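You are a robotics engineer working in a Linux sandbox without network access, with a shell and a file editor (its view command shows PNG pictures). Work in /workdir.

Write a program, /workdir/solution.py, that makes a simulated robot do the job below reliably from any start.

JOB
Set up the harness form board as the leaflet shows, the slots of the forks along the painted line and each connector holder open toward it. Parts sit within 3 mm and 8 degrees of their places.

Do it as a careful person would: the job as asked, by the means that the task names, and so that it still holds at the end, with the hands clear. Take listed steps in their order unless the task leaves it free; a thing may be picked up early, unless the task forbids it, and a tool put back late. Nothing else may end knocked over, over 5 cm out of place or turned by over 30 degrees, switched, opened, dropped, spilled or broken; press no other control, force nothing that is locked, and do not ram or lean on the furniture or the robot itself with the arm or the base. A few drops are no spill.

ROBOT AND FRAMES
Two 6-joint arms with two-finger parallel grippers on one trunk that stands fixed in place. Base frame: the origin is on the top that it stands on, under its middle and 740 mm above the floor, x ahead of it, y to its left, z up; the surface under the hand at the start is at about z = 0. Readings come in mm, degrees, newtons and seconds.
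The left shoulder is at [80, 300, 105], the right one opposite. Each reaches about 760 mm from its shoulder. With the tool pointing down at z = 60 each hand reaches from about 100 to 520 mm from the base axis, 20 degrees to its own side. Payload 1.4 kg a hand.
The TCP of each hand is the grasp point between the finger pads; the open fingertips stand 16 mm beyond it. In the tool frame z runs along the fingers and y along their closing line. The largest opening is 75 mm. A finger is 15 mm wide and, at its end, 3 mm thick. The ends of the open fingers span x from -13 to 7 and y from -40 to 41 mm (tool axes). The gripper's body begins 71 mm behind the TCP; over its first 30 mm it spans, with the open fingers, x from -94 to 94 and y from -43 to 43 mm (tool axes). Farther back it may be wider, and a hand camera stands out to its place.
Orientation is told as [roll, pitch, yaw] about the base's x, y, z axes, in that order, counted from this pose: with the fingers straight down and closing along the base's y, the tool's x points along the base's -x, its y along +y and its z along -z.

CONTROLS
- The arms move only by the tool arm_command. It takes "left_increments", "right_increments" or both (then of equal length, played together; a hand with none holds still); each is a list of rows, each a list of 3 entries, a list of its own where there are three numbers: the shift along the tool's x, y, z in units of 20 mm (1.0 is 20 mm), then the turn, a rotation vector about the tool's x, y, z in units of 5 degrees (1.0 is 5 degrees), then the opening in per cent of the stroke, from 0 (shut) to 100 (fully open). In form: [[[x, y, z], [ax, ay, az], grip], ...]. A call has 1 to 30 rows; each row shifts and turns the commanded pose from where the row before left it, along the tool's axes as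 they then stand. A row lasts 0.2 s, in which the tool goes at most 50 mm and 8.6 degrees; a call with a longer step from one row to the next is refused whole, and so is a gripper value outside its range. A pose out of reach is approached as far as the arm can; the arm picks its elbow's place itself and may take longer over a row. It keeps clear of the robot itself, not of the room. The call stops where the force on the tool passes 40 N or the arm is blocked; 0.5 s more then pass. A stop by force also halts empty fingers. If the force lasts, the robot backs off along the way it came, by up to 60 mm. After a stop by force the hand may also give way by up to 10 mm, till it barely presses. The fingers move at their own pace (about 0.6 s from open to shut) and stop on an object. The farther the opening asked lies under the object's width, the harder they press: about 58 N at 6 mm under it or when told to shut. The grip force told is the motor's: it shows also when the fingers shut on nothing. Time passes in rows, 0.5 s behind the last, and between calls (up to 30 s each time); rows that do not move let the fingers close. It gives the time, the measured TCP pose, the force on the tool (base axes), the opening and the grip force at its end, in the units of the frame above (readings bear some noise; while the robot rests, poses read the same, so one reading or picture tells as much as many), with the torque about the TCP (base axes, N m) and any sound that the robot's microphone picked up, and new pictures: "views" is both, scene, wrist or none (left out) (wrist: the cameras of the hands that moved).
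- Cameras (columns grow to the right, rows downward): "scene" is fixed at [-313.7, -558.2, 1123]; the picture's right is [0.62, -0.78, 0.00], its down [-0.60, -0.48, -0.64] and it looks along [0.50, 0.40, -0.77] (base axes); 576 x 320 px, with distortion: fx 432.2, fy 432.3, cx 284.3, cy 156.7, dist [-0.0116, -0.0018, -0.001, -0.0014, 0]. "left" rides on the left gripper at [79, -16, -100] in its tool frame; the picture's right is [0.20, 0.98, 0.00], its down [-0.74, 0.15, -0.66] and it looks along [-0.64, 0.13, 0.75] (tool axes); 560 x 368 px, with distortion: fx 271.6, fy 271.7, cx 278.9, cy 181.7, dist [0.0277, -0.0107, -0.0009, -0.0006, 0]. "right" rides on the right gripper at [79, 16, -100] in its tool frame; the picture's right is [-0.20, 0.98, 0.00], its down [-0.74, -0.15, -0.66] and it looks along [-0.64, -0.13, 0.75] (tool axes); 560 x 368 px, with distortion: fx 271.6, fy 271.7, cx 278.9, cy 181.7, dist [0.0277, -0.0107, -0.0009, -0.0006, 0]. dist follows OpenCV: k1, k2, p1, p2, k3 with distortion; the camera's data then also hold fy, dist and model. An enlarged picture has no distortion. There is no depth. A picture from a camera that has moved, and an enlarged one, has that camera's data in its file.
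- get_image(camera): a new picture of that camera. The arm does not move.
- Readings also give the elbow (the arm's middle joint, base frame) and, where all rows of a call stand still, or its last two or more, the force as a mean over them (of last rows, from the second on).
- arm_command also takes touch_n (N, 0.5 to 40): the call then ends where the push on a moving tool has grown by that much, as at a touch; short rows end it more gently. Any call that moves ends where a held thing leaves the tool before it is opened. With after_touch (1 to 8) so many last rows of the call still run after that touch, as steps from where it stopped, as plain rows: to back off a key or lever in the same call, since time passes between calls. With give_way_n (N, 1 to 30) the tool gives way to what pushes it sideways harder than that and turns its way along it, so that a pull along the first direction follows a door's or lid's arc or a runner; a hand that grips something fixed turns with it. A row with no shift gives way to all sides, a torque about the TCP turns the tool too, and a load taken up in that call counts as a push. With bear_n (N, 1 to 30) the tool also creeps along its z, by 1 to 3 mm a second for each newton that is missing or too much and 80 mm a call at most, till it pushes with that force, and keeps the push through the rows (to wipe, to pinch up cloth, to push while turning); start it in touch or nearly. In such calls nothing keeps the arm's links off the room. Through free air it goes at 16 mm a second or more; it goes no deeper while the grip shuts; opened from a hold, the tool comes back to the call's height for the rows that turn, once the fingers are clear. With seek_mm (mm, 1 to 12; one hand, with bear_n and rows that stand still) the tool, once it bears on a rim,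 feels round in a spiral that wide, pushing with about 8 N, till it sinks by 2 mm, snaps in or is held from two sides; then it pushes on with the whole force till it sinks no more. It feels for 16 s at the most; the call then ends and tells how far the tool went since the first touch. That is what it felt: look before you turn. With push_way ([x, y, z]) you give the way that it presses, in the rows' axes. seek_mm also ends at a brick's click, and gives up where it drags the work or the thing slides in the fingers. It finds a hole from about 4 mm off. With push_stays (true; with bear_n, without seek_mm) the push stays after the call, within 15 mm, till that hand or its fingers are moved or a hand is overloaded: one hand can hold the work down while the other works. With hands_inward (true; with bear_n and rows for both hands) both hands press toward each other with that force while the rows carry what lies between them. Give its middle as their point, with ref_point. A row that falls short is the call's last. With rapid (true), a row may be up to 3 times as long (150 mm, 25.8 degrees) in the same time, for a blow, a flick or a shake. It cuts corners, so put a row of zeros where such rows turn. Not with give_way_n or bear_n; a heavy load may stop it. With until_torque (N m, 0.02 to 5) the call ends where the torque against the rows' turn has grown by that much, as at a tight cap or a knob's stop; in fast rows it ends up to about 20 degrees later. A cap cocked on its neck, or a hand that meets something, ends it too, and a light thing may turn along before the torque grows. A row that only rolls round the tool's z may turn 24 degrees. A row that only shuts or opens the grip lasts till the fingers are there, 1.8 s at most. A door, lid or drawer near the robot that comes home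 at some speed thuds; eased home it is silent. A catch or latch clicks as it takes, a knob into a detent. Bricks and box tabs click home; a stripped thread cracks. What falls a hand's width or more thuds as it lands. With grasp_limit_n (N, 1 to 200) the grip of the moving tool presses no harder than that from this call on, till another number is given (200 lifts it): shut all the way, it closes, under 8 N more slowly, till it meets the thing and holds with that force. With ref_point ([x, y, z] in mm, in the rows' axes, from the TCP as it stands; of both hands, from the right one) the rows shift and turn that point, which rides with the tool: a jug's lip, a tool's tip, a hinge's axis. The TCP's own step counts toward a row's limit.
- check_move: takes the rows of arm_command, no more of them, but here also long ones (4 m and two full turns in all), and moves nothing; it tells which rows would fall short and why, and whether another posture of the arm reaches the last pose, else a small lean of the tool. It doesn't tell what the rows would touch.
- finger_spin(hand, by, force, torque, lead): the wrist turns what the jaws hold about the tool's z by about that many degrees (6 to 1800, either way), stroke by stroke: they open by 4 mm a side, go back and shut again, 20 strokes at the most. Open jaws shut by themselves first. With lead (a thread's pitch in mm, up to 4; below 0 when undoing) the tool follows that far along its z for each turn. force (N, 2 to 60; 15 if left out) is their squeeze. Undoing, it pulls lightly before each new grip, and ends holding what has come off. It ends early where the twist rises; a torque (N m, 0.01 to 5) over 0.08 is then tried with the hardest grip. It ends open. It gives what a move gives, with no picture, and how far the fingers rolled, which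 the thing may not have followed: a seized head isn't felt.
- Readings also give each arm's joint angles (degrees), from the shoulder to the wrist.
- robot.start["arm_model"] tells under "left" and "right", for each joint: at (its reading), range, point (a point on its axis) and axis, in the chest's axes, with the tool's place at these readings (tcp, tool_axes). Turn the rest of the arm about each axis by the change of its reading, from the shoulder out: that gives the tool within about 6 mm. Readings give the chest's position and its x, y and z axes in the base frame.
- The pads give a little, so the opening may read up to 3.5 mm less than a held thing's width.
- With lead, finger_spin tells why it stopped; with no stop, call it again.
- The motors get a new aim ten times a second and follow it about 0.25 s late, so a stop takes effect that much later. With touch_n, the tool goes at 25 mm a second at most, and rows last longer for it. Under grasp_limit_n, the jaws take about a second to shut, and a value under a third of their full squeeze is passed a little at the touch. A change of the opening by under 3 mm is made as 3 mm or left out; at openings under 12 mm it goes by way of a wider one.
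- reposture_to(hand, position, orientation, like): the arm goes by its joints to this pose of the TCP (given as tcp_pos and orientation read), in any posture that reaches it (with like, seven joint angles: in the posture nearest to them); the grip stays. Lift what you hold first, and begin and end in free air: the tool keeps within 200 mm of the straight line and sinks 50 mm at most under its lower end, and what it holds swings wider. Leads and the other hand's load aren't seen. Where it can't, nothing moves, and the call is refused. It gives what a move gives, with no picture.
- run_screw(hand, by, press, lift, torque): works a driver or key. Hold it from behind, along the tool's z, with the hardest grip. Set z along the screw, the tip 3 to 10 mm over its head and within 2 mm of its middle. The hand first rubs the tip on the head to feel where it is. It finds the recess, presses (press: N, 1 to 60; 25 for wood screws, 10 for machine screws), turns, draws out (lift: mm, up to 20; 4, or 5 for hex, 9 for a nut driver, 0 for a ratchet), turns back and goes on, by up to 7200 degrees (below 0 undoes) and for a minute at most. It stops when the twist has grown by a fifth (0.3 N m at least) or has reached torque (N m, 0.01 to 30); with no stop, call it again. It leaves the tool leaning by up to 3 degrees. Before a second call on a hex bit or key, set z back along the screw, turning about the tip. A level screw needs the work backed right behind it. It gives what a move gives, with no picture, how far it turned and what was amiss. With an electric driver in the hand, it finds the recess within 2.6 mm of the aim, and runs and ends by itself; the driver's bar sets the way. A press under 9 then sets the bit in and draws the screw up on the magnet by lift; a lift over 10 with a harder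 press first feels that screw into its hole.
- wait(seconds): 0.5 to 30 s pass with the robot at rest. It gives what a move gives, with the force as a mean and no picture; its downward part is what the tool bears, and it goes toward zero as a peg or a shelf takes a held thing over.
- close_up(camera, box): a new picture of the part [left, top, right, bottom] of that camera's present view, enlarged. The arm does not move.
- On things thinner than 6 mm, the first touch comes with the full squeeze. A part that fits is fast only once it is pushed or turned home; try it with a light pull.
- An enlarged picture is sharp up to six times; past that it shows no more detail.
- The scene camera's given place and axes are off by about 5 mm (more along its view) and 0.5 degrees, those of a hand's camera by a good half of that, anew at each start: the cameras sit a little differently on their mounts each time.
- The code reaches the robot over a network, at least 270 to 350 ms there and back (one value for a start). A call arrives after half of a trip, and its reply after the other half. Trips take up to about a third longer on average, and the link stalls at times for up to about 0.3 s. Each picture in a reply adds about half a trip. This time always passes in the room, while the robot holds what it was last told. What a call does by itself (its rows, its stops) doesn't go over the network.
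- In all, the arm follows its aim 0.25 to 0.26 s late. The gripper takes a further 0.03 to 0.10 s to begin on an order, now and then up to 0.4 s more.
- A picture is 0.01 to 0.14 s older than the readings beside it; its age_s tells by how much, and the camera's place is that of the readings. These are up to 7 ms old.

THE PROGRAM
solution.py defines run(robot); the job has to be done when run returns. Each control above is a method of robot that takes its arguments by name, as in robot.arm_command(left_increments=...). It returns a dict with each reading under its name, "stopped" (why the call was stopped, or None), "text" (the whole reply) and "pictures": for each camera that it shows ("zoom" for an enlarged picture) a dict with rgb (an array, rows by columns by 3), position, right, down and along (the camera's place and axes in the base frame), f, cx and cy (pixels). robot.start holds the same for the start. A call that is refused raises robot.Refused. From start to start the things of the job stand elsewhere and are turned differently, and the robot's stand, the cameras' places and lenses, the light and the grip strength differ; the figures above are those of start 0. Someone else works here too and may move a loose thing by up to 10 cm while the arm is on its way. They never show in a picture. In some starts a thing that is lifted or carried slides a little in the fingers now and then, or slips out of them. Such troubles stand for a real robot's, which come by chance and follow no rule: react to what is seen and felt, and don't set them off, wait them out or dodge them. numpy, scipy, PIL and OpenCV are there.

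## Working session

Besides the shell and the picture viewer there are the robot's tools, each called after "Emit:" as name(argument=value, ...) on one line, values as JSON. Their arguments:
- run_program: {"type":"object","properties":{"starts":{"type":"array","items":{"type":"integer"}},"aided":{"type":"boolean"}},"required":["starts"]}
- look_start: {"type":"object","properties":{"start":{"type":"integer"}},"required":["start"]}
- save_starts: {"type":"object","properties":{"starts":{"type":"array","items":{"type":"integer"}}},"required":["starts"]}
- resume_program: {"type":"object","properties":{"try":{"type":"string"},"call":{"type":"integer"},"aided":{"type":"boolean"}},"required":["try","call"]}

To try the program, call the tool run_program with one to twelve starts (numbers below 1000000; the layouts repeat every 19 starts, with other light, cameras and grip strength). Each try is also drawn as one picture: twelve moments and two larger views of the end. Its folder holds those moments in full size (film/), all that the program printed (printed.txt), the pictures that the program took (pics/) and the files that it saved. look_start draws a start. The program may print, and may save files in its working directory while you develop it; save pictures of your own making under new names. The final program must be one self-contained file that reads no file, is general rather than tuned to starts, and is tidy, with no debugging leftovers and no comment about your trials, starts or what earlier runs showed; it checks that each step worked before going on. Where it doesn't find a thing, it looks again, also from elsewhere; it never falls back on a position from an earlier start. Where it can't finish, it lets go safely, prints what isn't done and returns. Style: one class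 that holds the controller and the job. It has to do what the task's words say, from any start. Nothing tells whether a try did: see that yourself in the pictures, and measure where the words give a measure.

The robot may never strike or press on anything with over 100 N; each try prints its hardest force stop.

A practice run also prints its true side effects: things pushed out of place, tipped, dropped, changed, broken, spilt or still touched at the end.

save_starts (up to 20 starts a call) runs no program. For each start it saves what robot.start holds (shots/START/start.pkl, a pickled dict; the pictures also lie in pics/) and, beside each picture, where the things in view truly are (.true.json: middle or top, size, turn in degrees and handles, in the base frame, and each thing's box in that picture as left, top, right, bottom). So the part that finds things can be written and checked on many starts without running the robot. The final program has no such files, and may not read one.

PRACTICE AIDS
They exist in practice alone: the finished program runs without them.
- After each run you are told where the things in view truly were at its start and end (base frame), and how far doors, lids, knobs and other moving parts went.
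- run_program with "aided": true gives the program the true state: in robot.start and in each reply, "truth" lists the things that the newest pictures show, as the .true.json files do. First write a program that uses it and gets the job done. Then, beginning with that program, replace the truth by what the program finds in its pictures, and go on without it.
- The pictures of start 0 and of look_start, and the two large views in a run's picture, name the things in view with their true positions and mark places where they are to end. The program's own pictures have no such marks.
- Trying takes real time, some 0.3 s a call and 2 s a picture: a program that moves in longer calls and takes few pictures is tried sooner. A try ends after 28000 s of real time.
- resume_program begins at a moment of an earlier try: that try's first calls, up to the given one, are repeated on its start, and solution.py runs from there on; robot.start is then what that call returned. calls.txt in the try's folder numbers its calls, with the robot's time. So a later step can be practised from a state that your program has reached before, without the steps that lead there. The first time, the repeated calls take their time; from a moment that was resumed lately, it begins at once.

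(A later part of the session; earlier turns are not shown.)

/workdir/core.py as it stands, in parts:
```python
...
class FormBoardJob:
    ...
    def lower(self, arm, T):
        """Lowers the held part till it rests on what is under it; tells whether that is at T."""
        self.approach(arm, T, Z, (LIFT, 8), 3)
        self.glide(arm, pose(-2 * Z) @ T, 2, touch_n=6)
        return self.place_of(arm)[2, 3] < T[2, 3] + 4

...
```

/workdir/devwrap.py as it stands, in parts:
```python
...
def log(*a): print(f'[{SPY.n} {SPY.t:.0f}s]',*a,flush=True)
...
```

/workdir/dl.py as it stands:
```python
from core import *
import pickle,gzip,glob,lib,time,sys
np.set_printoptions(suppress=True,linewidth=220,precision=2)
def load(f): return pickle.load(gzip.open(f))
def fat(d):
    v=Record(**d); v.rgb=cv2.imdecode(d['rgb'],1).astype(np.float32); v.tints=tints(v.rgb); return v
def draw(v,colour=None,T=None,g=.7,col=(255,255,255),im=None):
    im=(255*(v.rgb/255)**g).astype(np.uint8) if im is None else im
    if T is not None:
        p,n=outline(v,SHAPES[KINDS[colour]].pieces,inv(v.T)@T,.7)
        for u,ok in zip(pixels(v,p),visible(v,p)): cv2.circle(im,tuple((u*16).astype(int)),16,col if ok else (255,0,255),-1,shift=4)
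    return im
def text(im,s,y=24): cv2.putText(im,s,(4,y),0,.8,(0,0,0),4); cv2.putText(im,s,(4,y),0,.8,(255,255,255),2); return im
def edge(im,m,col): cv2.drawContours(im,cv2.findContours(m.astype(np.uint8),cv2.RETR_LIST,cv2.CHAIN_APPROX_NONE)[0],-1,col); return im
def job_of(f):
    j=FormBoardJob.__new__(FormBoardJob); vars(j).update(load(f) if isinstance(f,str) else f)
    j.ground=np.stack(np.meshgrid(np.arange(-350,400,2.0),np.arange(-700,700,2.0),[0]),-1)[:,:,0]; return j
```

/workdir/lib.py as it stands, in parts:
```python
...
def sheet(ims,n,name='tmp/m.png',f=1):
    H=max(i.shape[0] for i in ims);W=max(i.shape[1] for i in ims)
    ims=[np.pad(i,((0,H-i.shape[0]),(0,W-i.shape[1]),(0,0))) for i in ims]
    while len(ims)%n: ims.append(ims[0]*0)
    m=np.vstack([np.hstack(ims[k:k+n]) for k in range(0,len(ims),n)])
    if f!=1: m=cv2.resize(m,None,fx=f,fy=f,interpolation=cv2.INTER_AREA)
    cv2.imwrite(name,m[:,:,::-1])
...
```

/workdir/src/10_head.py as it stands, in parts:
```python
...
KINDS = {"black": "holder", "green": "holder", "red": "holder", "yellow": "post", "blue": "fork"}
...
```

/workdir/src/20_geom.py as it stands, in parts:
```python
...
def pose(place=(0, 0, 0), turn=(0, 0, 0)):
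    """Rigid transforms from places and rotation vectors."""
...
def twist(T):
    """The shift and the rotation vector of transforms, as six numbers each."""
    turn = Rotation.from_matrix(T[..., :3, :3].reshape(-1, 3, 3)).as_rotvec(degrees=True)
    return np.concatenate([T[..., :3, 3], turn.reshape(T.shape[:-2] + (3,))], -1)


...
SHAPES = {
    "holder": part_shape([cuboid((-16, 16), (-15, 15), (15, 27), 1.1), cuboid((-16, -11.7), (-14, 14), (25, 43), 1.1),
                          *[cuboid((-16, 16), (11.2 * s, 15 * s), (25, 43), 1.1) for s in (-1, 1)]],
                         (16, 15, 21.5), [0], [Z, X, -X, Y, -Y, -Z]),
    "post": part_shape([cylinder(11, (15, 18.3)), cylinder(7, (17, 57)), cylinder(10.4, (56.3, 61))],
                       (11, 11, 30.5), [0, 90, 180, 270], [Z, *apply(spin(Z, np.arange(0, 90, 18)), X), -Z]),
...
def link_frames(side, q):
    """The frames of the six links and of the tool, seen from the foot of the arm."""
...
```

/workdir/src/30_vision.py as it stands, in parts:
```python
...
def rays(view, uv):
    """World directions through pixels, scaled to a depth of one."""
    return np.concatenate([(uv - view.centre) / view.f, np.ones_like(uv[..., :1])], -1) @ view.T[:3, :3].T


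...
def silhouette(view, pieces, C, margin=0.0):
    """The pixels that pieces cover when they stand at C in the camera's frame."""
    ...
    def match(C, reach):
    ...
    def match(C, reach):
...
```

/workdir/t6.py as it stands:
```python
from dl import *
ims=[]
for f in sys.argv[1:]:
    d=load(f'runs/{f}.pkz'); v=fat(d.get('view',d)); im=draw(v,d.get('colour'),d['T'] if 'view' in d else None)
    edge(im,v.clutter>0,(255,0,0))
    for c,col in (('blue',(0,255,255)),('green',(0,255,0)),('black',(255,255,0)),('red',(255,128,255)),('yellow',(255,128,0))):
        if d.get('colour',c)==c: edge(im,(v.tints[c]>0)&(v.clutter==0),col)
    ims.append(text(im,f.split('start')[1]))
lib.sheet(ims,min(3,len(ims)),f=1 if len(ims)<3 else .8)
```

Emit:
run_program(starts=[0,4], aided=true)

```text
start 0: the program ran to its end; ended at 667 s after 390 calls; force stops 0; side effects: none; picture: runs/015_start0/film.png
truly, at the start (base frame, mm): routing fork middle [324.0, 457.0, 31.0], turned -38.0 degrees; routing fork middle [575.0, 318.0, 31.0], turned 122.0 degrees; routing fork middle [362.0, -346.0, 31.0], turned 161.0 degrees; routing fork middle [182.0, -157.0, 31.0], turned 178.0 degrees; corner post middle [486.0, 377.0, 31.0], turned 143.0 degrees; corner post middle [294.0, 254.0, 31.0], turned -144.0 degrees; corner post middle [553.0, -262.0, 31.0], turned -25.0 degrees; red connector holder middle [454.0, 234.0, 22.0], turned -72.0 degrees; green connector holder middle [111.0, 30.0, 22.0], turned -19.0 degrees; black connector holder middle [451.0, -361.0, 22.0], turned -101.0 degrees; peg block middle [349.0, 338.0, 11.0], turned -91.0 degrees; peg block middle [335.0, -252.0, 11.0], turned -91.0 degrees; orange fuse middle [319.0, -482.0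, 25.0], turned -91.0 degrees; green fuse middle [269.0, -480.0, 25.0], turned -91.0 degrees; red fuse middle [318.0, -522.0, 25.0], turned -91.0 degrees; yellow fuse middle [219.0, -479.0, 25.0], turned -91.0 degrees
truly, at the end (base frame, mm): routing fork middle [322.0, 43.0, 36.0], turned -91.0 degrees; routing fork middle [324.0, 121.0, 36.0], turned 89.0 degrees; routing fork middle [250.0, -33.0, 36.0], turned -91.0 degrees; routing fork middle [252.0, 45.0, 36.0], turned -91.0 degrees; corner post middle [320.0, -35.0, 36.0], turned 88.0 degrees; corner post middle [254.0, 123.0, 36.0], turned -92.0 degrees; corner post middle [390.0, -36.0, 36.0], turned -2.0 degrees; red connector holder middle [325.0, 199.0, 27.0], turned -91.0 degrees; green connector holder middle [388.0, -114.0, 27.0], turned 89.0 degrees; black connector holder middle [248.0, -111.0, 27.0], turned 89.0 degrees; peg block middle [335.0, -252.0, 11.0], turned -91.0 degrees; peg block middle [349.0, 338.0, 11.0], turned -91.0 degrees; green fuse middle [269.0, -480.0, 25.0], turned -91.0 degrees; yellow fuse middle [219.0, -479.0, 25.0], turned -91.0 degrees; orange fuse middle [319.0, -482.0, 25.0], turned -91.0 degrees; green fuse middle [268.0, -520.0, 25.0], turned -91.0 degrees






















































































































































































































































































































































































































































































































































































































































































































































































































































































































































































































































































































































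


























































































































































































































































































































































































































































































































































































































































































































































































































































































































































































































































































































































































































































































































































































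calls 390 pics 134 sim 667s real 513s (robot 379s)

start 4: the program ran to its end; ended at 5253 s after 2337 calls; force stops 0; side effects: none; picture: runs/015_start4/film.png
truly, at the start (base frame, mm): routing fork middle [478.0, 256.0, 8.0], turned -179.0 degrees; routing fork middle [85.0, -20.0, 31.0], turned 55.0 degrees; routing fork middle [339.0, -461.0, 31.0], turned -166.0 degrees; routing fork middle [418.0, -462.0, 31.0], turned -15.0 degrees; corner post middle [449.0, 295.0, 31.0], turned -144.0 degrees; corner post middle [194.0, 220.0, 31.0], turned 171.0 degrees; corner post middle [519.0, -280.0, 31.0], turned 95.0 degrees; red connector holder middle [283.0, 174.0, 15.0], turned 166.0 degrees; green connector holder middle [375.0, -269.0, 15.0], turned -50.0 degrees; black connector holder middle [184.0, -241.0, 22.0], turned 73.0 degrees; peg block middle [353.0, -351.0, 11.0], turned -87.0 degrees; peg block middle [318.0, 271.0, 11.0], turned -85.0 degrees; orange fuse middle [354.0, -581.0, 25.0], turned -87.0 degrees; green fuse middle [304.0, -583.0, 25.0], turned -87.0 degrees; form board leaflet middle [573.0, -13.0, 133.0], turned -82.0 degrees; yellow fuse middle [254.0, -586.0, 25.0], turned -87.0 degrees
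truly, at the end (base frame, mm): routing fork middle [252.0, -138.0, 36.0], turned -88.0 degrees; routing fork middle [249.0, -61.0, 36.0], turned 93.0 degrees; routing fork middle [315.0, 21.0, 36.0], turned -87.0 degrees; routing fork middle [319.0, -57.0, 36.0], turned 94.0 degrees; corner post middle [392.0, -131.0, 36.0], turned -87.0 degrees; corner post middle [245.0, 17.0, 36.0], turned -91.0 degrees; corner post middle [322.0, -135.0, 36.0], turned 92.0 degrees; red connector holder middle [311.0, 99.0, 27.0], turned -87.0 degrees; green connector holder middle [396.0, -209.0, 27.0], turned 93.0 degrees; black connector holder middle [256.0, -217.0, 27.0], turned 93.0 degrees; peg block middle [318.0, 271.0, 11.0], turned -85.0 degrees; peg block middle [353.0, -351.0, 11.0], turned -87.0 degrees; yellow fuse middle [254.0, -586.0, 25.0], turned -87.0 degrees; green fuse middle [304.0, -583.0, 25.0], turned -87.0 degrees; orange fuse middle [354.0, -581.0, 25.0], turned -87.0 degrees; yellow fuse middle [256.0, -626.0, 25.0], turned -87.0 degrees













































































































































































































































































































































































































































































































































































































































































































































































































































































































































































































































































































































































































































































































































































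































































































































































































































































































































































































































































































































































































































































































































































































































































































































































































































































































































































calls 2337 pics 842 sim 5253s real 5470s (robot 3802s)
```

```bash
cd /workdir && cat > rep.py <<'E'
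# rep.py <runglob>: one compact event line per run
import sys,glob,re
for d in sorted(glob.glob('runs/'+sys.argv[1])):
    o=[]
    for l in open(d+'/printed.txt'):
        m=re.match(r'\[(\d+) (\d+)s\] (\w+) (.*)',l)
        if not m:
            if l.strip(): o.append('«'+l.strip()[:150]+'»')
            continue
        n,t,k,r=m.groups()
        if k=='NEXT': o.append(f'\n {n}:{r.split()[0][:3]}'+('-NONE' if 'None' in r else '' if 'up [' not in r else '_')+(f'({r.split()[1]})' if float(r.split()[1][:-1])>6 else '')) if len(sys.argv)>2 else o.append(f'| {n}:{r.split()[0][:3]}'+('-NONE' if 'None' in r else '' if 'up [' not in r else '_')+(f'({r.split()[1]})' if float(r.split()[1][:-1])>6 else ''))
        elif k=='TAKE' and '[]' in r: o.append(f'MISS{n}')
        elif k=='INSERT': o.append('in' if r.startswith('True') else f'NOTIN{n}')
        elif k=='LOWER': o.append('bed' if r.startswith('True') else f'NOBED{n}')
        elif k in('LAY_DOWN','NUDGE'): o.append(f'{k}{n}')
        elif k=='LOSE': o.append(f'lose-{r[:3]}{n}')
        elif k=='INSPECT' and r[0]=='[': o.append('i')
        elif k in('ID','HELD') and float(re.search(r'doubt ([\d.]+)',r)[1])>=.8: o.append(f'{k.lower()}?{r[:3]}{n}')
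        elif k=='NOWAY': o.append('noway')
        elif k=='CHECK': o.append('chk')
        elif k=='REPLY' and not re.search('touch',r): o.append(f'R{n}')
    s=[];
    for x in o:
        if s and s[-1][0]==x: s[-1][1]+=1
        else: s.append([x,1])
    print(d[5:],' '.join(x+(f'*{c}' if c>1 else '') for x,c in s)[:3000])
E
python rep.py '015*'; grep -h REPLY runs/015*/printed.txt | sed 's/^[^R]*//; s/[0-9.]\+/N/g' | sort | uniq -c | sort -rn | cut -c1-400 | head
```

```text
015_start0 i*7 | 80:bla R105 in | 112:gre R130 in | 137:red R158 in | 165:yel(7.4s) R187 in | 194:yel held?yel209 R212 held?yel215 in | 220:yel(6.6s) in | 251:blu(13.4s) R269 in | 276:blu(9.6s) in | 303:blu(7.7s) R323 in | 330:blu NOTIN352 in i*2 «calls 390 pics 134 sim 667s real 513s (robot 379s)»
015_start4 noway i*3 | 75:bla bed LAY_DOWN96 | 98:bla R116 in | 123:gre_ NOTIN153 NOTIN167 NOTIN179 NOTIN190 bed LAY_DOWN199 i | 205:gre_(7.5s) R270 bed LAY_DOWN273 | 275:gre_ bed LAY_DOWN299 i | 305:gre_ R321 bed LAY_DOWN324 i | 330:gre_ R394 bed LAY_DOWN397 | 399:gre_ R418 in | 425:red_ id?red431 lose-red431 i | 435:red_(7.0s) R453 bed | 458:red_ R480 in | 487:red held?red502 held?red509 in | 514:yel held?yel529 R533 held?yel536 NOTIN536 held?yel541 R544 held?yel547 NOTIN547 held?yel552 R559 held?yel562 NOTIN562 held?yel571 R574 held?yel577 NOTIN577 R589 in | 597:yel held?yel612 R617 held?yel620 NOTIN620 held?yel625 R628 held?yel631 NOTIN631 held?yel636 R639 held?yel642 NOTIN642 held?yel647 R654 held?yel657 NOTIN657 held?yel662 R666 held?yel669 NOTIN669 held?yel674 R678 held?yel681 NOTIN681 chk bed LAY_DOWN691 | 693:yel held?yel710 R713 held?yel715 in | 720:yel_ bed LAY_DOWN757 | 759:yel_ held?yel776 held?yel780 held?yel786 NOTIN786 R792 bed LAY_DOWN795 | 797:yel_ held?yel825 held?yel832 NOTIN832 held?yel837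 held?yel846 NOTIN846 held?yel851 held?yel858 NOTIN858 bed LAY_DOWN867 | 869:yel_ noway R933 bed LAY_DOWN936 | 938:yel_ held?yel963 held?yel968 in | 973:yel in | 998:blu(16.0s) R1017 in | 1024:blu(20.6s) R1042 in | 1049:blu(6.6s) R1068 in | 1075:blu_ noway R1100 bed | 1105:blu_ noway R1171 bed LAY_DOWN1174 | 1176:blu_(6.1s) R1243 bed LAY_DOWN1246 | 1248:blu_(6.5s) R1314 bed LAY_DOWN1317 | 1319:blu_ R1384 bed LAY_DOWN1387 | 1389:blu_(6.8s) R1454 bed LAY_DOWN1457 | 1459:blu_(6.7s) R1524 bed LAY_DOWN1527 | 1529:blu_(6.5s) R1595 NOBED1595 LAY_DOWN1598 | 1600:blu_(6.3s) R1667 bed LAY_DOWN1670 | 1672:blu_(6.5s) R1738 bed LAY_DOWN1741 | 1743:blu_(6.3s) R1810 bed LAY_DOWN1813 | 1815:blu_(6.5s) bed LAY_DOWN1885 | 1887:blu_(6.2s) R1954 bed LAY_DOWN1957 | 1959:blu_ R2026 bed LAY_DOWN2029 | 2031:blu_ R2098 bed LAY_DOWN2101 | 2103:blu_ noway R2175 bed LAY_DOWN2178 | 2180:blu_ NOTIN2203 held?blu2208 NOTIN2214 held?blu2219 in | 2229:blu in i*3 lose-yel2275 i | 2281:yel_ held?yel2298 R2301 held?yel2303 in i*5 «calls 2337 pics 842 sim 5253s real 5470s (robot 3802s)»
     32 REPLY ["stopped in row N (left hand): the force on the tool changed by as much as was asked; the commanded pose now lies on the row's line, as far along as the tool got"]
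     15 REPLY ["stopped in row N (right hand): the force on the tool changed by as much as was asked; the commanded pose now lies on the row's line, as far along as the tool got"]
      5 REPLY ['the left tool went since the first touch: [N, N, -N]']
      3 REPLY ['the left tool went since the first touch: [N, N, N]']
      3 REPLY ['the left tool went since the first touch: [N, -N, -N]']
      2 REPLY ['the right tool went since the first touch: [-N, N, -N]']
      1 REPLY ['the right tool went since the first touch: [N, N, -N]']
      1 REPLY ['the right tool went since the first touch: [N, -N, -N]']
      1 REPLY ['the right tool went since the first touch: [N, -N, -N]', 'stopped in row N (right hand): it sank and bears again, or is held from two sides; the commanded pose is now the measured one']
      1 REPLY ['the right tool went since the first touch: [-N, N, -N]', 'stopped in row N (right hand): it sank and bears again, or is held from two sides; the commanded pose is now the measured one']
```

```bash
cd /workdir && cat > seg.py <<'E'
# seg.py run from to [exclude-regex]
import sys,re,glob
ex=sys.argv[4] if len(sys.argv)>4 else 'SIGHT|FURN'
for l in open(glob.glob('runs/'+sys.argv[1])[0]+'/printed.txt'):
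    m=re.match(r'\[(\d+) \d+s\] (.*)',l)
    if m and int(sys.argv[2])<=int(m[1])<=int(sys.argv[3]) and not re.search(ex,l):
        print(m[1],re.sub(r'(\d)\.(?=[ \]])',r'\1',re.sub(r' +',' ',m[2])).replace('[ ','[').replace(' ]',']').replace('-0 ','0 ').replace('-0]','0]')[:210])
E
sed -i "s/not re.search('touch',r)/not re.search('as much as was asked',r)/" rep.py
python seg.py 015_start4 75 98 'SIGHT|FURN|glide'; python seg.py 015_start4 123 168;  python seg.py 015_start4 205 240 'SIGHT|FURN|glide'
```

```text
75 ID blue at [173.7 303.5 8.7] tilt 90.1 yaw -68.2 up [1 0 0] | err [-2.9 -1.1 0.7] dtilt 0.1 doubt 0.34 lead 0.25 [0.01 0.86 0.38] dist 231 0.2s
75 NEXT black 0.2s ('black at [-142.9 -174.4 21.2] tilt 0.0 yaw 68.8 | err [0.1 1.9 -0.8] dtilt 0.0 dyaw -1.2', array([-70., -156]))
75 PLAN black 0.2s 38 ['right lean 5 close 0 tip [-1 0 22] -> [-70 -156 5] up']
81 ID black at [-143 -177 22.6] tilt 1.1 yaw 70.7 | err [0 -0.7 0.6] dtilt 1.1 dyaw 0.7 doubt 0.07 lead 0.25 [0 1 0.15] dist 192 0.3s
81 PLAN black 0.2s 33 ['right lean 0 close 0 tip [0 0 22] -> [-70 -156 5] up']
87 FINGERS 0 -> 29.2 56.0 F [-1.5 0.5 0.5]
88 TAKE None ['right']
88 PLAN black 0.0s None None
93 LOWER True ['right']
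94 FINGERS 50.0 -> 50.2 0.0 F [0.1 -0.4 1.5]
96 RELEASE None []
96 LAY_DOWN None []
98 ID black at [0 -38.8 41.5] tilt 0.8 yaw 120.3 | err [-0.4 -0.2 -0.5] dtilt 0.8 dyaw 0.3 doubt 0.27 lead 0.25 [0.04 0.94 0.14] dist 189 0.3s
98 NEXT black 0.1s ('black at [0 -38.7 41.3] tilt 0.0 yaw 120.3 | err [-0.4 -0.1 -0.7] dtilt 0.0 dyaw 0.3', array([-70., -156]))
98 PLAN black 0.1s 33 ['right lean 0 close 0 tip [0 0 22] -> [-70 -156 5] up']
123 ID black at [-69.8 -156.3 26.7] tilt 1.1 yaw 90.2 | err [0.1 -0.2 -0.3] dtilt 1.1 dyaw 0.2 doubt 0.23 lead 0.25 [0.04 0.98 0.13] dist 187 0.3s
123 NEXT green 1.5s ('green at [46.4 -214.4 14.9] tilt 90.0 yaw -53.6 up [0 1 0] | err [0.2 -0.1 -0.1] dtilt 0.0', array([70., -156]))
123 PLAN green 1.5s 132 ['right lean 50 close 90 tip [0 -1 26] -> [-70 0 5] up', 'right lean 0 close 0 tip [0 0 22] -> [70 -156 5] up']
127 ID green at [45.8 -214.5 15.1] tilt 89.7 yaw -52.5 up [-0.01 1 0.01] | err [-0.5 -0.3 0.1] dtilt -0.3 doubt 0.09 lead 0.25 [0 0.94 0.09] dist 169 0.3s
127 PLAN green 1.4s 132 ['right lean 50 close 90 tip [0 -1 26] -> [-70 0 5] up', 'right lean -5 close 0 tip [1 0 22] -> [70 -156 5] up']
129 glide True miss [-1.8 -0.4 0.2] [0.1 0 0] F [1.5 0.3 1.3] op 41.2 
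130 glide True miss [1.5 0.2 -0.4] [0.1 -0.1 0.2] F [-0.4 -0.8 2.8] op 41.2 
131 glide True miss [1.2 0 0.6] [0.1 -0.2 0.2] F [2.3 -0.8 -1.3] op 41.2 
132 glide True miss [0.9 0.1 1] [-0.2 -0.3 0] F [3.9 -0.9 0.3] op 41.2 
133 glide True miss [-2.2 -0.5 -1] [0 0.4 -0.2] F [2.1 -0.5 1.9] op 41.2 
134 glide True miss [0 1.4 0.8] [-0.1 0.1 0.2] F [2.3 -1.8 1.2] op 41.2 
135 FINGERS 0 -> 31.3 56.2 F [-3.4 0.5 -0.2]
136 glide True miss [0.5 0 -2.3] [0 -0.1 -0.1] F [-1.4 0.2 -3.8] op 31.3 
136 TAKE None ['right']
136 PLAN green 1.3s 105 ['right lean 50 close 90 tip [0 -1 26] -> [-70 0 5] up', 'right lean 0 close 0 tip [0 0 22] -> [70 -156 5] up']
141 HELD green change [0.2 -16.6 -1 -22 -0.6 -0.2] doubt 0.24 lead 0.25 [0 0.86 0.26] 0.9s green at [-63.2 -0.1 54] tilt 21.6 yaw 89.9 up [0.01 -0.37 0.93] | err [7.5 -0.3 -2] dtilt 20.6 dyaw -0.1
141 PLAN green 1.1s 83 ['right lean 28 close 90 tip [0 4 31] -> [-70 78 5] up', 'right lean 0 close 0 tip [0 0 22] -> [70 -156 5] up']
145 HELD green change [0.6 -0.2 0 -0.2 -0.7 -0.1] doubt 0.21 lead 0.25 [0 0.89 0.25] 0.0s green at [-68 78.4 59] tilt 1.4 yaw 89.9 | err [5.5 0 -5] dtilt -19.6
145 PLAN green 0.7s 80 ['right lean 28 close 90 tip [0 4 31] -> [-70 78 5] up', 'right lean 0 close 0 tip [0 0 22] -> [70 -156 5] up']
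146 glide True miss [-0.9 -0.6 -0.2] [-0.2 0 -0.1] F [0.4 0.6 2.1] op 31.3 
147 glide True miss [-0.9 0.2 -0.6] [-0.2 0 -0.1] F [0.3 -0.6 0.7] op 31.3 
148 glide True miss [-0.4 0.4 -1.3] [-0.2 0.2 0.2] F [-0.6 0.6 -1.3] op 31.3 
149 glide True miss [0.4 0.2 0.5] [0.3 0.1 0.2] F [0.6 -0.1 -0.7] op 31.3 
150 glide True miss [6.6 1.6 10.1] [0.4 -2.8 -0.3] F [1.1 -0.5 6.9] op 31.3 {'touch_n': 10}
151 REPLY ['the right tool went since the first touch: [0.7, -0.3, -5.2]', 'stopped in row 3 (right hand): it sank and bears again, or is held from two sides; the commanded pose is now the measured one']
153 HELD green change [0.3 0.4 0 0.5 -0.3 0] doubt 0.16 lead 0.25 [0 0.93 0.23] 0.0s green at [-58.1 78.8 30.4] tilt 6.0 yaw 90.1 | err [5.5 -0.1 -4.6] dtilt -10.0
153 INSERT False ['right']
154 glide True miss [-1.1 -0.9 -3.5] [-0.3 0.7 0] F [-0.4 -1.3 -2.7] op 31.3 
154 PLAN green 0.9s 81 ['right lean 28 close 90 tip [0 4 31] -> [-70 0 5] up', 'right lean 0 close 0 tip [0 0 22] -> [70 -156 5] up']
158 HELD green change [0 1.4 0.9 1.9 0.2 0.3] doubt 0.16 lead 0.25 [0 0.93 0.22] 0.0s green at [-71.7 -0.7 59] tilt 2.7 yaw 90.2 | err [5.1 -0.2 -4] dtilt -18.3
158 PLAN green 1.1s 82 ['right lean 30 close 90 tip [0 4 30] -> [-70 0 5] up', 'right lean 0 close 0 tip [0 0 22] -> [70 -156 5] up']
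159 glide True miss [-0.9 0.8 -1.2] [-0.3 0.2 0.5] F [0.6 -0.6 1.7] op 31.3 
160 glide True miss [1.2 -0.1 -0.4] [0.3 -0.3 0] F [-0.5 0.4 1.5] op 31.3 
161 glide True miss [0.6 0.3 0.4] [0.3 -0.3 -0.2] F [-0.4 -4.1 -1.7] op 31.3 
162 glide True miss [1.1 0.5 0.7] [0 -0.2 -0.2] F [-0.4 -3.7 -1.5] op 31.3 
163 glide True miss [-0.2 0.5 -0.4] [-0.2 -0.1 -0.1] F [0.2 0.3 1.1] op 31.3 
164 glide True miss [6.4 0.7 8.4] [0.5 -3.2 -0.5] F [1.9 0.1 4.9] op 31.3 {'touch_n': 10}
165 REPLY ['the right tool went since the first touch: [-4.5, -0.7, -4.4]', 'stopped in row 3 (right hand): it sank and bears again, or is held from two sides; the commanded pose is now the measured one']
167 HELD green change [-0.2 2.1 1.2 2.7 0.3 0.2] doubt 0.16 lead 0.25 [0 0.93 0.22] 0.1s green at [-63 0 29.3] tilt 7.2 yaw 90.1 | err [3.7 0.1 -2.7] dtilt 0.2 dyaw 0.1
167 INSERT False ['right']
168 glide True miss [-2.3 -1.8 -2.5] [-0.5 0.9 0.1] F [0 -2.1 0.9] op 31.3 
168 PLAN green 1.1s 84 ['right lean 33 close 90 tip [0 3 29] -> [-70 78 5] up', 'right lean 0 close 0 tip [0 0 22] -> [70 -156 5] up']
205 ID green at [-8.4 -28.1 35.7] tilt 90.2 yaw -150.3 up [0 1 0] | err [-1.3 0.1 0.7] dtilt 0.2 doubt 0.06 lead 0.25 [0 0.99 0.11] dist 223 0.3s
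205 NEXT green 7.5s ('green at [-7.6 -28.3 34.8] tilt 90.0 yaw -150.3 up [0 1 0] | err [-0.5 -0.1 -0.2] dtilt -0.0', array([70., -156]))
205 PLAN green 7.4s 164 ['right lean 85 close 90 tip [0 -5 27] -> [21 -40 35] bed', 'right lean 35 close 90 tip [0 -3 23] -> [-70 -78 5] up', 'right lean 0 close 180 tip [0 0 22] -> [70 -156 5] up']
209 ID green at [-7.9 -27.8 36.1] tilt 90.3 yaw -150.3 up [0 1 -0.01] | err [-0.9 0.4 1.1] dtilt 0.3 doubt 0.15 lead 0.25 [0 0.97 0.31] dist 184 0.3s
209 PLAN green 7.9s 161 ['right lean 90 close 90 tip [0 -5 27] -> [21 -40 35] bed', 'right lean 35 close 90 tip [0 -3 23] -> [0 -78 5] up', 'right lean 0 close 180 tip [0 0 22] -> [70 -156 5] up']
216 FINGERS 0 -> 31.2 56.0 F [-0.7 -0.3 0.2]
217 TAKE None ['right']
217 PLAN green 4.4s 154 ['right lean 90 close 90 tip [0 -5 27] -> [-199 -440 15] bed', 'right lean -55 close -90 tip [0 -1 26] -> [0 -156 5] up', 'right lean 0 close 180 tip [0 0 22] -> [70 -156 5] up']
221 HELD green change [0 1.6 1 0.4 -0.2 0.1] doubt 0.34 lead 0.25 [0 1 0.84] 0.0s green at [-223.5 -440.4 49.2] tilt 90.3 yaw -90.8 up [0 1 0] | err [2.3 -2.1 1.2] dtilt 0.3
221 PLAN green 6.6s 156 ['right lean 90 close 90 tip [0 -6 26] -> [55 -99 35] bed', 'right lean -50 close -90 tip [0 -4 24] -> [0 0 5] up', 'right lean 0 close 0 tip [0 0 22] -> [70 -156 5] up']
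225 HELD green change [0 0.1 0.1 0.1 0 -0.1] doubt 0.26 lead 0.25 [0 1 0.65] 0.0s green at [53.8 -121.1 64.9] tilt 90.3 yaw -0.7 up [0 1 -0.01] | err [-0.4 -0.6 0.9] dtilt 0.3
225 PLAN green 6.5s 148 ['right lean 90 close 90 tip [0 -6 26] -> [-34 40 35] bed', 'right lean -45 close -90 tip [0 -4 23] -> [70 -78 5] up', 'right lean 0 close 0 tip [0 0 22] -> [70 -156 5] up']
229 HELD green change [0 0.2 0 0.1 0 0] doubt 0.33 lead 0.25 [0 1 0.81] 0.0s green at [-54.5 41.9 66.5] tilt 90.4 yaw -90.6 up [0 1 -0.01] | err [-2 -0.4 0.5] dtilt 0.4
229 PLAN green 6.3s 151 ['right lean 91 close 90 tip [0 -7 26] -> [55 -99 35] bed', 'right lean -50 close -90 tip [0 -4 24] -> [0 -78 5] up', 'right lean 0 close 180 tip [0 0 22] -> [70 -156 5] up']
233 HELD green change [0 0 0 -0.1 0 0] doubt 0.26 lead 0.25 [0 1 0.64] 0.0s green at [55.9 -120.4 64.8] tilt 90.1 yaw -1.0 up [0 1 0] | err [-0.4 -0.7 0.8] dtilt 0.1
233 PLAN green 6.9s 148 ['right lean 91 close 90 tip [0 -7 26] -> [-34 40 35] bed', 'right lean -45 close -90 tip [0 -4 23] -> [70 -78 5] up', 'right lean 0 close 0 tip [0 0 22] -> [70 -156 5] up']
237 HELD green change [0 0 0 0 0 0] doubt 0.32 lead 0.25 [0 1 0.81] 0.0s green at [-55.8 39.4 64.6] tilt 90.5 yaw -90.4 up [0 1 -0.01] | err [-2.2 0.1 0.6] dtilt 0.5
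237 PLAN green 6.1s 151 ['right lean 91 close 90 tip [0 -7 26] -> [55 -99 35] bed', 'right lean -50 close -90 tip [0 -4 24] -> [0 -78 5] up', 'right lean 0 close 180 tip [0 0 22] -> [70 -156 5] up']
```

```bash
cd /workdir && cat > hs.py <<'E'
from dl import *
ims=[]
for a in sys.argv[1:]:
    r,ns=a.split(':')
    for n in ns.split(','):
        f=[x for x in glob.glob(f'runs/{r}/*_{int(n):04d}.pkz') if 'raw' not in x and 'state' not in x][0]
        d=load(f); v=fat(d['view']); ims.append(text(draw(v,d['colour'],d['T']),f"{r.split('start')[-1]}:{n} {d['doubt']:.2f}"))
lib.sheet(ims,4 if len(ims)>6 else 3,f=.62)
E
python hs.py 015_start4:141,502,529,536,612,776,825,832,2203,2208 015_start0:209,352; python seg.py 015_start4 514 536 'SIGHT|FURN|glide'; python seg.py 015_start0 194 215 'SIGHT|FURN|glide|PLAN'; python seg.py 015_start0 345 362 'SIGHT|FURN|PLAN'
```

```text
514 ID red at [0.4 156 26.6] tilt 0.9 yaw -90.0 | err [-1.2 -0.6 -0.4] dtilt 0.9 dyaw 0.0 doubt 0.13 lead 0.25 [0 1 0.31] dist 189 0.3s
514 NEXT yellow 4.3s ('yellow at [-113.9 276.9 29.3] tilt 0.0 yaw -101.4 | err [-5 -6.6 -1.7] dtilt 0.0 dyaw 0.6', array([-70., 78]))
514 PLAN yellow 0.6s 32 ['left lean 0 close 0 tip [0 0 47] -> [-70 78 5] up']
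518 ID yellow at [-110.6 283.4 31.4] tilt 0.8 yaw 107.0 | err [-1.7 -0.1 0.4] dtilt 0.8 dyaw 29.0 doubt 0.23 lead 0.00 [0.03 0.97 0.22] dist 203 0.3s
518 PLAN yellow 0.4s 32 ['left lean 0 close 150 tip [0 0 47] -> [-70 78 5] up']
524 FINGERS 0 -> 19.9 56.3 F [-0.3 -0.3 1]
525 TAKE None ['left']
525 PLAN yellow 0.2s 40 ['left lean 0 close 150 tip [0 0 47] -> [-70 78 5] up']
529 HELD yellow change [-7.4 3.1 -4 13.9 7.9 66.5] doubt 1.91 lead 0.00 [0.24 0.35 0.79] 0.9s yellow at [-70.3 77.1 62.3] tilt 14.9 yaw 157.0 up [0.02 0.26 0.97] | err [-0.7 -0.1 -5.7] dtilt 13.9 dyaw 6.0
529 PLAN yellow 0.2s 37 ['left lean 0 close 150 tip [0 0 47] -> [-70 78 5] up']
533 REPLY ["stopped in row 5 (left hand): the force on the tool changed by as much as was asked; the commanded pose now lies on the row's line, as far along as the tool got"]
534 REPLY ['the left tool went since the first touch: [0.0, 0.1, 0.0]']
536 HELD yellow change [-10.6 3.5 -4.1 12.6 11.9 48] doubt 2.09 lead 0.00 [0.26 0.28 0.85] 0.9s yellow at [-69.7 77.1 42.8] tilt 16.2 yaw 138.9 up [-0.1 0.26 0.96] | err [-1.2 -2 -6.2] dtilt 15.2 dyaw -12.1
536 INSERT False ['left']
194 ID yellow at [-70 78.3 35.9] tilt 1.0 yaw -88.9 | err [-0.2 0.4 -0.1] dtilt 1.0 dyaw 1.7 doubt 0.47 lead 0.01 [0.04 0.86 0.4] dist 201 1.1s
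194 NEXT yellow 1.8s ('yellow at [155.2 336.4 30.2] tilt 0.0 yaw 51.8 | err [-0.8 -0.9 -0.8] dtilt 0.0 dyaw -2.6', array([0., -78]))
198 ID yellow at [155.5 334.3 29.2] tilt 1.0 yaw 52.7 | err [-0.5 -3 -1.8] dtilt 1.0 dyaw -1.7 doubt 0.21 lead 0.14 [0 0.98 0.45] dist 196 0.3s
204 FINGERS 0 -> 19.2 57.8 F [3.3 0.3 1.9]
205 TAKE None ['left']
209 HELD yellow change [-1.4 2.1 -3.1 2.9 1.7 0.3] doubt 1.09 lead 0.25 [0.18 0.77 0.4] 0.9s yellow at [-2.1 -77.3 63.7] tilt 3.6 yaw 0.2 | err [0.1 0.3 -0.3] dtilt 0.6 dyaw -0.1
212 REPLY ["stopped in row 9 (left hand): the force on the tool changed by as much as was asked; the commanded pose now lies on the row's line, as far along as the tool got"]
213 REPLY ['the left tool went since the first touch: [0.1, 0.0, -0.1]']
215 HELD yellow change [-0.3 0.1 -2.6 -3.3 -2 1.8] doubt 1.37 lead 0.15 [0.17 0.6 0.76] 0.8s yellow at [-0.3 -77.7 35.6] tilt 4.9 yaw 1.8 | err [-0.2 0.8 -0.4] dtilt 3.9 dyaw 1.4
215 INSERT True ['left']
346 HELD blue change [1.3 0 -1.8 0.4 0.2 -0.2] doubt 0.48 lead 0.25 [0 0.77 0.63] 0.2s blue at [-2 76.3 64.9] tilt 0.6 yaw -90.0 | err [-0.1 -0.2 -1.1] dtilt 0.6 dyaw -0.3
347 glide True miss [-0.7 -0.6 -0.3] [0.2 0 0.2] F [0.6 -0.4 2.8] op 25.0 
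348 glide True miss [0.1 1.3 0.4] [0.1 0 -0.1] F [-0.6 -0.2 2.3] op 25.0 
349 glide True miss [0 -0.1 -0.3] [0.1 0 -0.3] F [-1.7 0.7 2] op 25.0 
350 glide True miss [-0.6 -0.7 2.5] [-0.5 -0.1 -0.1] F [-0.3 2 6.1] op 25.0 {'touch_n': 10}
352 HELD blue change [-3 -0.2 -5.7 -0.2 3.4 -0.1] doubt 0.54 lead 0.25 [0.02 0.75 0.57] 0.2s blue at [0.1 79 28.7] tilt 2.9 yaw -90.1 | err [-0.1 1.4 -7.3] dtilt 2.9 dyaw -0.5
352 INSERT False ['left']
353 glide True miss [0.4 0.1 -3.8] [-0.3 0.2 0.1] F [0.7 0.4 -2.5] op 25.0 
357 HELD blue change [2.7 -0.3 4.8 -0.4 -3.8 0.1] doubt 0.49 lead 0.25 [0 0.76 0.59] 0.2s blue at [1 78.4 70.6] tilt 3.3 yaw -89.7 | err [-0.1 -0.2 -2.4] dtilt 0.3 dyaw -0.1
358 glide True miss [-1.3 -1.7 3.1] [-0.6 -0.3 -0.4] F [2.5 0.2 1.2] op 25.0 
359 glide True miss [-0.5 -0.6 0.1] [0.2 0.1 -0.1] F [-0.5 1 2.3] op 25.0 
360 glide True miss [-0.2 -0.2 0.1] [0.2 0.1 0] F [-0.5 1.2 1.4] op 25.0 
361 glide True miss [-0.3 -0.1 1] [-0.5 0.5 0] F [-1 0.7 5.3] op 25.0 {'touch_n': 10}
```

View /workdir/tmp/m.png

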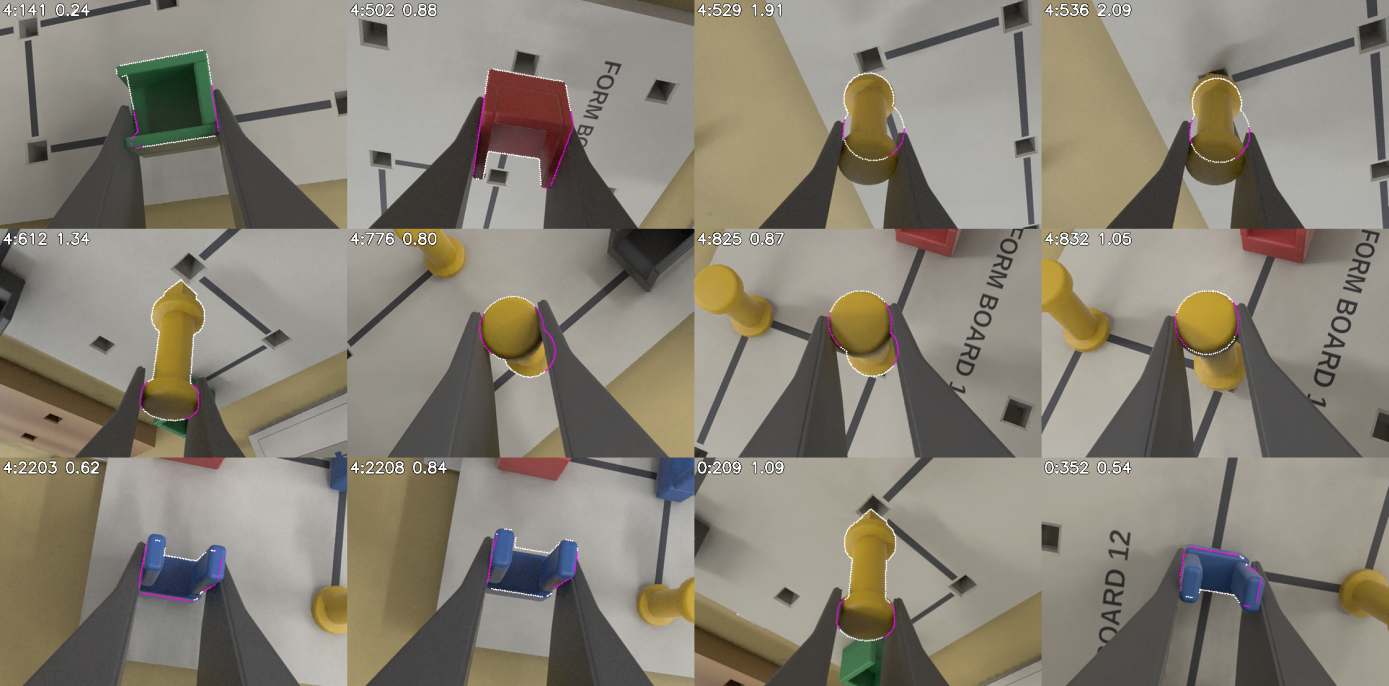

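```bash
cd /workdir && python seg.py 015_start4 968 998 'SIGHT|FURN|glide|PLAN|FING|TAKE|REL' ; python seg.py 015_start4 2268 2283 'SIGHT|FURN|glide|PLAN'; python seg.py 015_start4 425 435 'SIGHT|FURN|glide|PLAN'; python - <<'E'
from dl import *
for f,pts in (('015_start4/held_0141',[(280,240),(270,160),(120,300),(280,300),(450,320)]),('015_start4/held_0502',[(275,225),(275,245),(290,160)]),('015_start4/held_0529',[(280,280),(280,200),(280,135),(60,150),(450,200),(200,320),(400,65)]),('015_start4/held_0612',[(272,290),(280,200),(200,340)]),('015_start0/held_0209',[(280,275),(283,190),(200,340),(30,250)]),('015_start4/held_2208',[(280,222),(280,190)])):
    v=fat(load(f'runs/{f}.pkz')['view']); print(f,[v.rgb[y-2:y+3,x-2:x+3].mean((0,1)).round().astype(int).tolist() for x,y in pts])
E
python hs.py 015_start4:431,2273,2274,2275,2281 2>&1 | tail -1
```

```text
968 HELD yellow change [-0.3 -0.1 1 0.3 0.4 -0.1] doubt 0.99 lead 0.05 [0.13 0.83 0.72] 0.8s yellow at [69.1 78.3 38.8] tilt 2.1 yaw -0.5 | err [-3.4 1.6 -7.2] dtilt -1.9 dyaw -4.5
968 INSERT True ['right']
973 ID yellow at [69.7 78 35.6] tilt 0.6 yaw -154.8 | err [-1.9 0.2 -0.4] dtilt 0.6 dyaw 25.2 doubt 0.55 lead 0.00 [0.08 0.98 0.59] dist 225 1.1s
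973 NEXT yellow 0.4s ('yellow at [70 78 35.5] tilt 0.0 yaw 0.0 | err [-1.6 0.2 -0.5] dtilt 0.0 dyaw 0.0', array([70., -78]))
977 ID yellow at [69.4 77.9 35.6] tilt 1.2 yaw -0.2 | err [-2.2 0.1 -0.4] dtilt 1.2 dyaw -0.2 doubt 0.40 lead 0.01 [0.02 0.87 0.47] dist 193 0.3s
988 HELD yellow change [0.8 -1.6 -1.9 -1.4 -0.8 -0.4] doubt 0.56 lead 0.16 [0.03 0.74 0.41] 0.9s yellow at [69.7 -81.3 64.7] tilt 1.9 yaw -1.0 | err [-0.6 0 -1.3] dtilt -0.1 dyaw 0.0
993 HELD yellow change [-0.6 0.3 1.4 -0.1 -0.5 22.4] doubt 0.59 lead 0.03 [0.04 0.77 0.53] 0.9s yellow at [69.5 -77.7 35.3] tilt 0.9 yaw 22.5 | err [-0.9 -0.3 -0.7] dtilt 0.9 dyaw 22.5
993 INSERT True ['right']
998 ID yellow at [69.4 -77.6 35.5] tilt 0.9 yaw -96.6 | err [-1.1 -0.2 -0.5] dtilt 0.9 dyaw -6.6 doubt 0.38 lead 0.05 [0.03 0.89 0.44] dist 198 0.3s
998 NEXT blue 16.0s ('blue at [3.5 -403.2 30.2] tilt 0.0 yaw -168.0 | err [3.3 0.9 -0.8] dtilt 0.0 dyaw 1.0', array([0., 78]))
2268 ID yellow at [-70 77.2 35.3] tilt 3.5 yaw 2.3 | err [-1.4 -0.9 -0.7] dtilt 3.5 dyaw 6.3 doubt 0.29 lead 0.00 [0.03 0.99 0.35] dist 412 0.3s
2269 ID blue at [-70.2 -78.1 35.3] tilt 1.6 yaw -89.6 | err [-0.5 -1.1 -0.7] dtilt 1.6 dyaw 1.4 doubt 0.43 lead 0.25 [0.01 0.88 0.67] dist 274 0.2s
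2270 ID black at [-69.6 -156.8 27.1] tilt 1.6 yaw 89.6 | err [0.2 -0.7 0.1] dtilt 1.6 dyaw -0.4 doubt 0.36 lead 0.25 [0.04 0.97 0.4] dist 220 0.2s
2270 INSPECT [0 78 36] 0
2275 LOSE yellow [0 -78 36]
2275 BLOB left yellow [0 -76 42] True
2276 ID yellow at [1 -80.9 29.3] tilt 17.0 yaw 156.9 up [0.21 -0.21 0.96] | err [0.7 -3.2 -6.7] dtilt 17.0 dyaw -23.1 doubt 0.59 lead 0.00 [0.01 0.72 0.24] dist 334 0.9s
2277 ID blue at [0.9 77.4 34.7] tilt 0.4 yaw -88.0 | err [-0.7 -1.1 -1.3] dtilt 0.4 dyaw 2.0 doubt 0.12 lead 0.25 [0 0.99 0.28] dist 219 0.2s
2277 INSPECT [0 156 26] 0
2281 ID red at [-0.3 156.2 27.1] tilt 0.1 yaw -89.8 | err [-1.9 -0.4 0.1] dtilt 0.1 dyaw 0.2 doubt 0.11 lead 0.25 [0 0.99 0.24] dist 196 0.2s
2281 INSPECT None []
2281 NEXT yellow 0.5s ('yellow at [-0.3 -77.5 30.9] tilt 17.0 yaw 156.9 up [0.21 -0.21 0.96] | err [-0.7 0.2 -5.1] dtilt 17.0 dyaw -23.1', array([0., -78]))
425 ID green at [69.7 -154.8 26.7] tilt 0.7 yaw 90.6 | err [-0.7 0.6 -0.3] dtilt 0.7 dyaw 0.6 doubt 0.12 lead 0.25 [0 0.99 0.26] dist 166 0.3s
425 NEXT red 1.2s ('red at [-24 232.3 14.8] tilt 90.0 yaw 164.3 up [0 1 0] | err [-1.5 -0.6 -0.2] dtilt -0.0', array([0., 156]))
431 ID red at [-23.9 232.7 15.4] tilt 89.4 yaw 163.7 up [0 1 0.01] | err [-1.5 -0.2 0.4] dtilt -0.6 doubt 1.38 lead 0.25 [0.24 0.68 0.2] dist 167 1.9s
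431 LOSE red [-24 232 15]
431 INSPECT [-24 232 15] 0
434 BLOB left red [-24 249 22] True
435 ID red at [-24.5 233.2 16] tilt 90.1 yaw 163.7 up [0 1 0] | err [-2 0.3 1] dtilt 0.1 doubt 0.05 lead 0.24 [0 0.97 0.05] dist 216 0.3s
435 NEXT red 7.0s ('red at [-24.1 231.7 14.8] tilt 90.0 yaw 163.7 up [0 1 0] | err [-1.6 -1.2 -0.2] dtilt -0.0', array([0., 156]))
015_start4/held_0141 [[49, 49, 35], [11, 25, 13], [71, 68, 62], [98, 95, 88], [39, 38, 36]]
015_start4/held_0502 [[65, 32, 33], [72, 35, 37], [84, 25, 21]]
015_start4/held_0529 [[55, 46, 28], [102, 75, 22], [107, 81, 21], [139, 124, 83], [147, 146, 141], [30, 29, 27], [38, 40, 43]]
015_start4/held_0612 [[48, 40, 22], [128, 96, 19], [34, 33, 30]]
015_start0/held_0209 [[48, 37, 16], [126, 92, 17], [36, 34, 30], [94, 79, 44]]
015_start4/held_2208 [[62, 65, 73], [18, 23, 41]]
IndexError: list index out of range
```

```bash
cd /workdir && cat > t7.py <<'E'
from dl import *
import collections
S=collections.defaultdict(list)
for f in sorted(glob.glob(f'runs/{sys.argv[1]}/id_*')):
    d=load(f)
    if d['doubt']>.7 or 'gripper' not in d['view']: continue
    v=fat(d['view']); sh=SHAPES[KINDS[d['colour']]]
    m=cv2.erode(silhouette(v,sh.pieces[1:],inv(v.T)@d['T']),np.ones((7,7)))>v.gripper
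    r,g,b=np.moveaxis(np.log(cv2.GaussianBlur(v.rgb,(0,0),1)+8),-1,0); F=np.stack([r,r-g,g-b],-1)
    side='L' if norm((link_frames(1,v.q)[6][:2,3]+(-260,250))-v.T[:2,3])<norm((link_frames(-1,v.q)[6][:2,3]+(-260,-350))-v.T[:2,3]) else 'R'
    a=[norm(twist(inv(link_frames(s,v.q)[6]@pose(turn=t))@v.T)[3:]) for s,t in((1,[-34.33,-27.97,74.65]),(-1,[-29.46,-36.25,96.85]))]; side='LR'[int(np.argmin(a))]
    k=f.split('start')[1].split('/')[0]+side
    S[k,d['colour']].append(F[m][::20]); o=(cv2.dilate(m.astype(np.uint8),np.ones((41,41)))==0)&(v.clutter==0)
    uv=np.argwhere(o)[::50,::-1]; P=v.T[:3,3]+rays(v,uv.astype(float))*v.ground[uv[:,1],uv[:,0]][:,None]; Fo=F[uv[:,1],uv[:,0]]
    S[k,'table'].append(Fo[P[:,2]<2]); S[k,'board'].append(Fo[(abs(P[:,0])<95)&(abs(P[:,1])<180)])
for k in sorted({k for k,c in S}):
    def g(c,fn,p): 
        return np.percentile(fn(np.vstack(S[k,c])),p).round(2) if S[k,c] and len(np.vstack(S[k,c])) else '-'
    print(k,'board',g('board',lambda F:F[:,1],50),g('board',lambda F:F[:,2],50),'table rg',g('table',lambda F:F[:,1],50),'gb',g('table',lambda F:F[:,2],[50,99]),'yel',g('yellow',lambda F:F[:,2],[2,10,50]),'red',g('red',lambda F:F[:,1],[2,10,50]),'gre',g('green',lambda F:-F[:,1],[5,50]),'blu',g('blue',lambda F:-F[:,1]-F[:,2],[5,50]),'blk',g('black',lambda F:F[:,0],[50,95]))
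E
python t7.py '01*'; python t6.py 015_start4/id_0431 015_start4/raw_2276 015_start4/id_2276
```

```text
0L board 0.04 0.11 table rg 0.16 gb [0.5  1.34] yel [0.86 1.03 1.3 ] red [0.74 0.82 1.07] gre [0.51 0.59] blu [0.51 0.87] blk -
0R board 0.06 0.13 table rg 0.17 gb [0.53 0.56] yel [0.98 1.21 1.45] red [0.29 0.98 1.12] gre [0.42 0.65] blu [0.57 0.87] blk [3.7 4.1]
12L board 0.05 0.12 table rg 0.18 gb [0.51 1.75] yel [1.17 1.31 1.64] red [0.66 0.72 1.11] gre - blu - blk -
12R board 0.08 0.11 table rg 0.19 gb [0.5  0.55] yel [1.15 1.36 1.56] red - gre [0.38 0.55] blu [-0.19  0.86] blk [3.63 3.96]
14L board 0.11 0.15 table rg 0.23 gb [0.52 0.59] yel [0.92 1.19 1.4 ] red [0.88 1.06 1.16] gre - blu - blk -
14R board - - table rg 0.18 gb [0.52 1.27] yel [0.78 1.17 1.44] red - gre - blu [0.38 0.82] blk [3.33 3.79]
17L board 0.06 0.11 table rg 0.19 gb [0.49 1.4 ] yel [0.89 0.99 1.37] red - gre - blu [0.38 0.52] blk -
17R board 0.08 0.12 table rg 0.2 gb [0.52 0.56] yel [0.84 0.99 1.28] red [1.06 1.12 1.22] gre [0.33 0.44] blu [0.52 0.77] blk [3.89 4.01]
3L board 0.02 0.11 table rg 0.14 gb [0.51 0.56] yel [1.06 1.23 1.57] red [0.76 0.96 1.04] gre [0.52 0.6 ] blu [0.65 0.94] blk [3.38 3.97]
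3R board 0.05 0.14 table rg 0.17 gb [0.54 0.89] yel [1.03 1.29 1.68] red - gre - blu - blk -
4L board 0.01 0.04 table rg 0.12 gb [0.38 0.47] yel [0.68 0.97 1.26] red [0.74 0.83 1.02] gre [0.29 0.57] blu [0.45 0.85] blk [3.53 3.84]
4R board 0.03 0.07 table rg 0.15 gb [0.47 0.51] yel [0.81 1.01 1.36] red [0.26 0.96 1.1 ] gre [0.55 0.76] blu [0.64 0.98] blk [3.63 4.  ]
```

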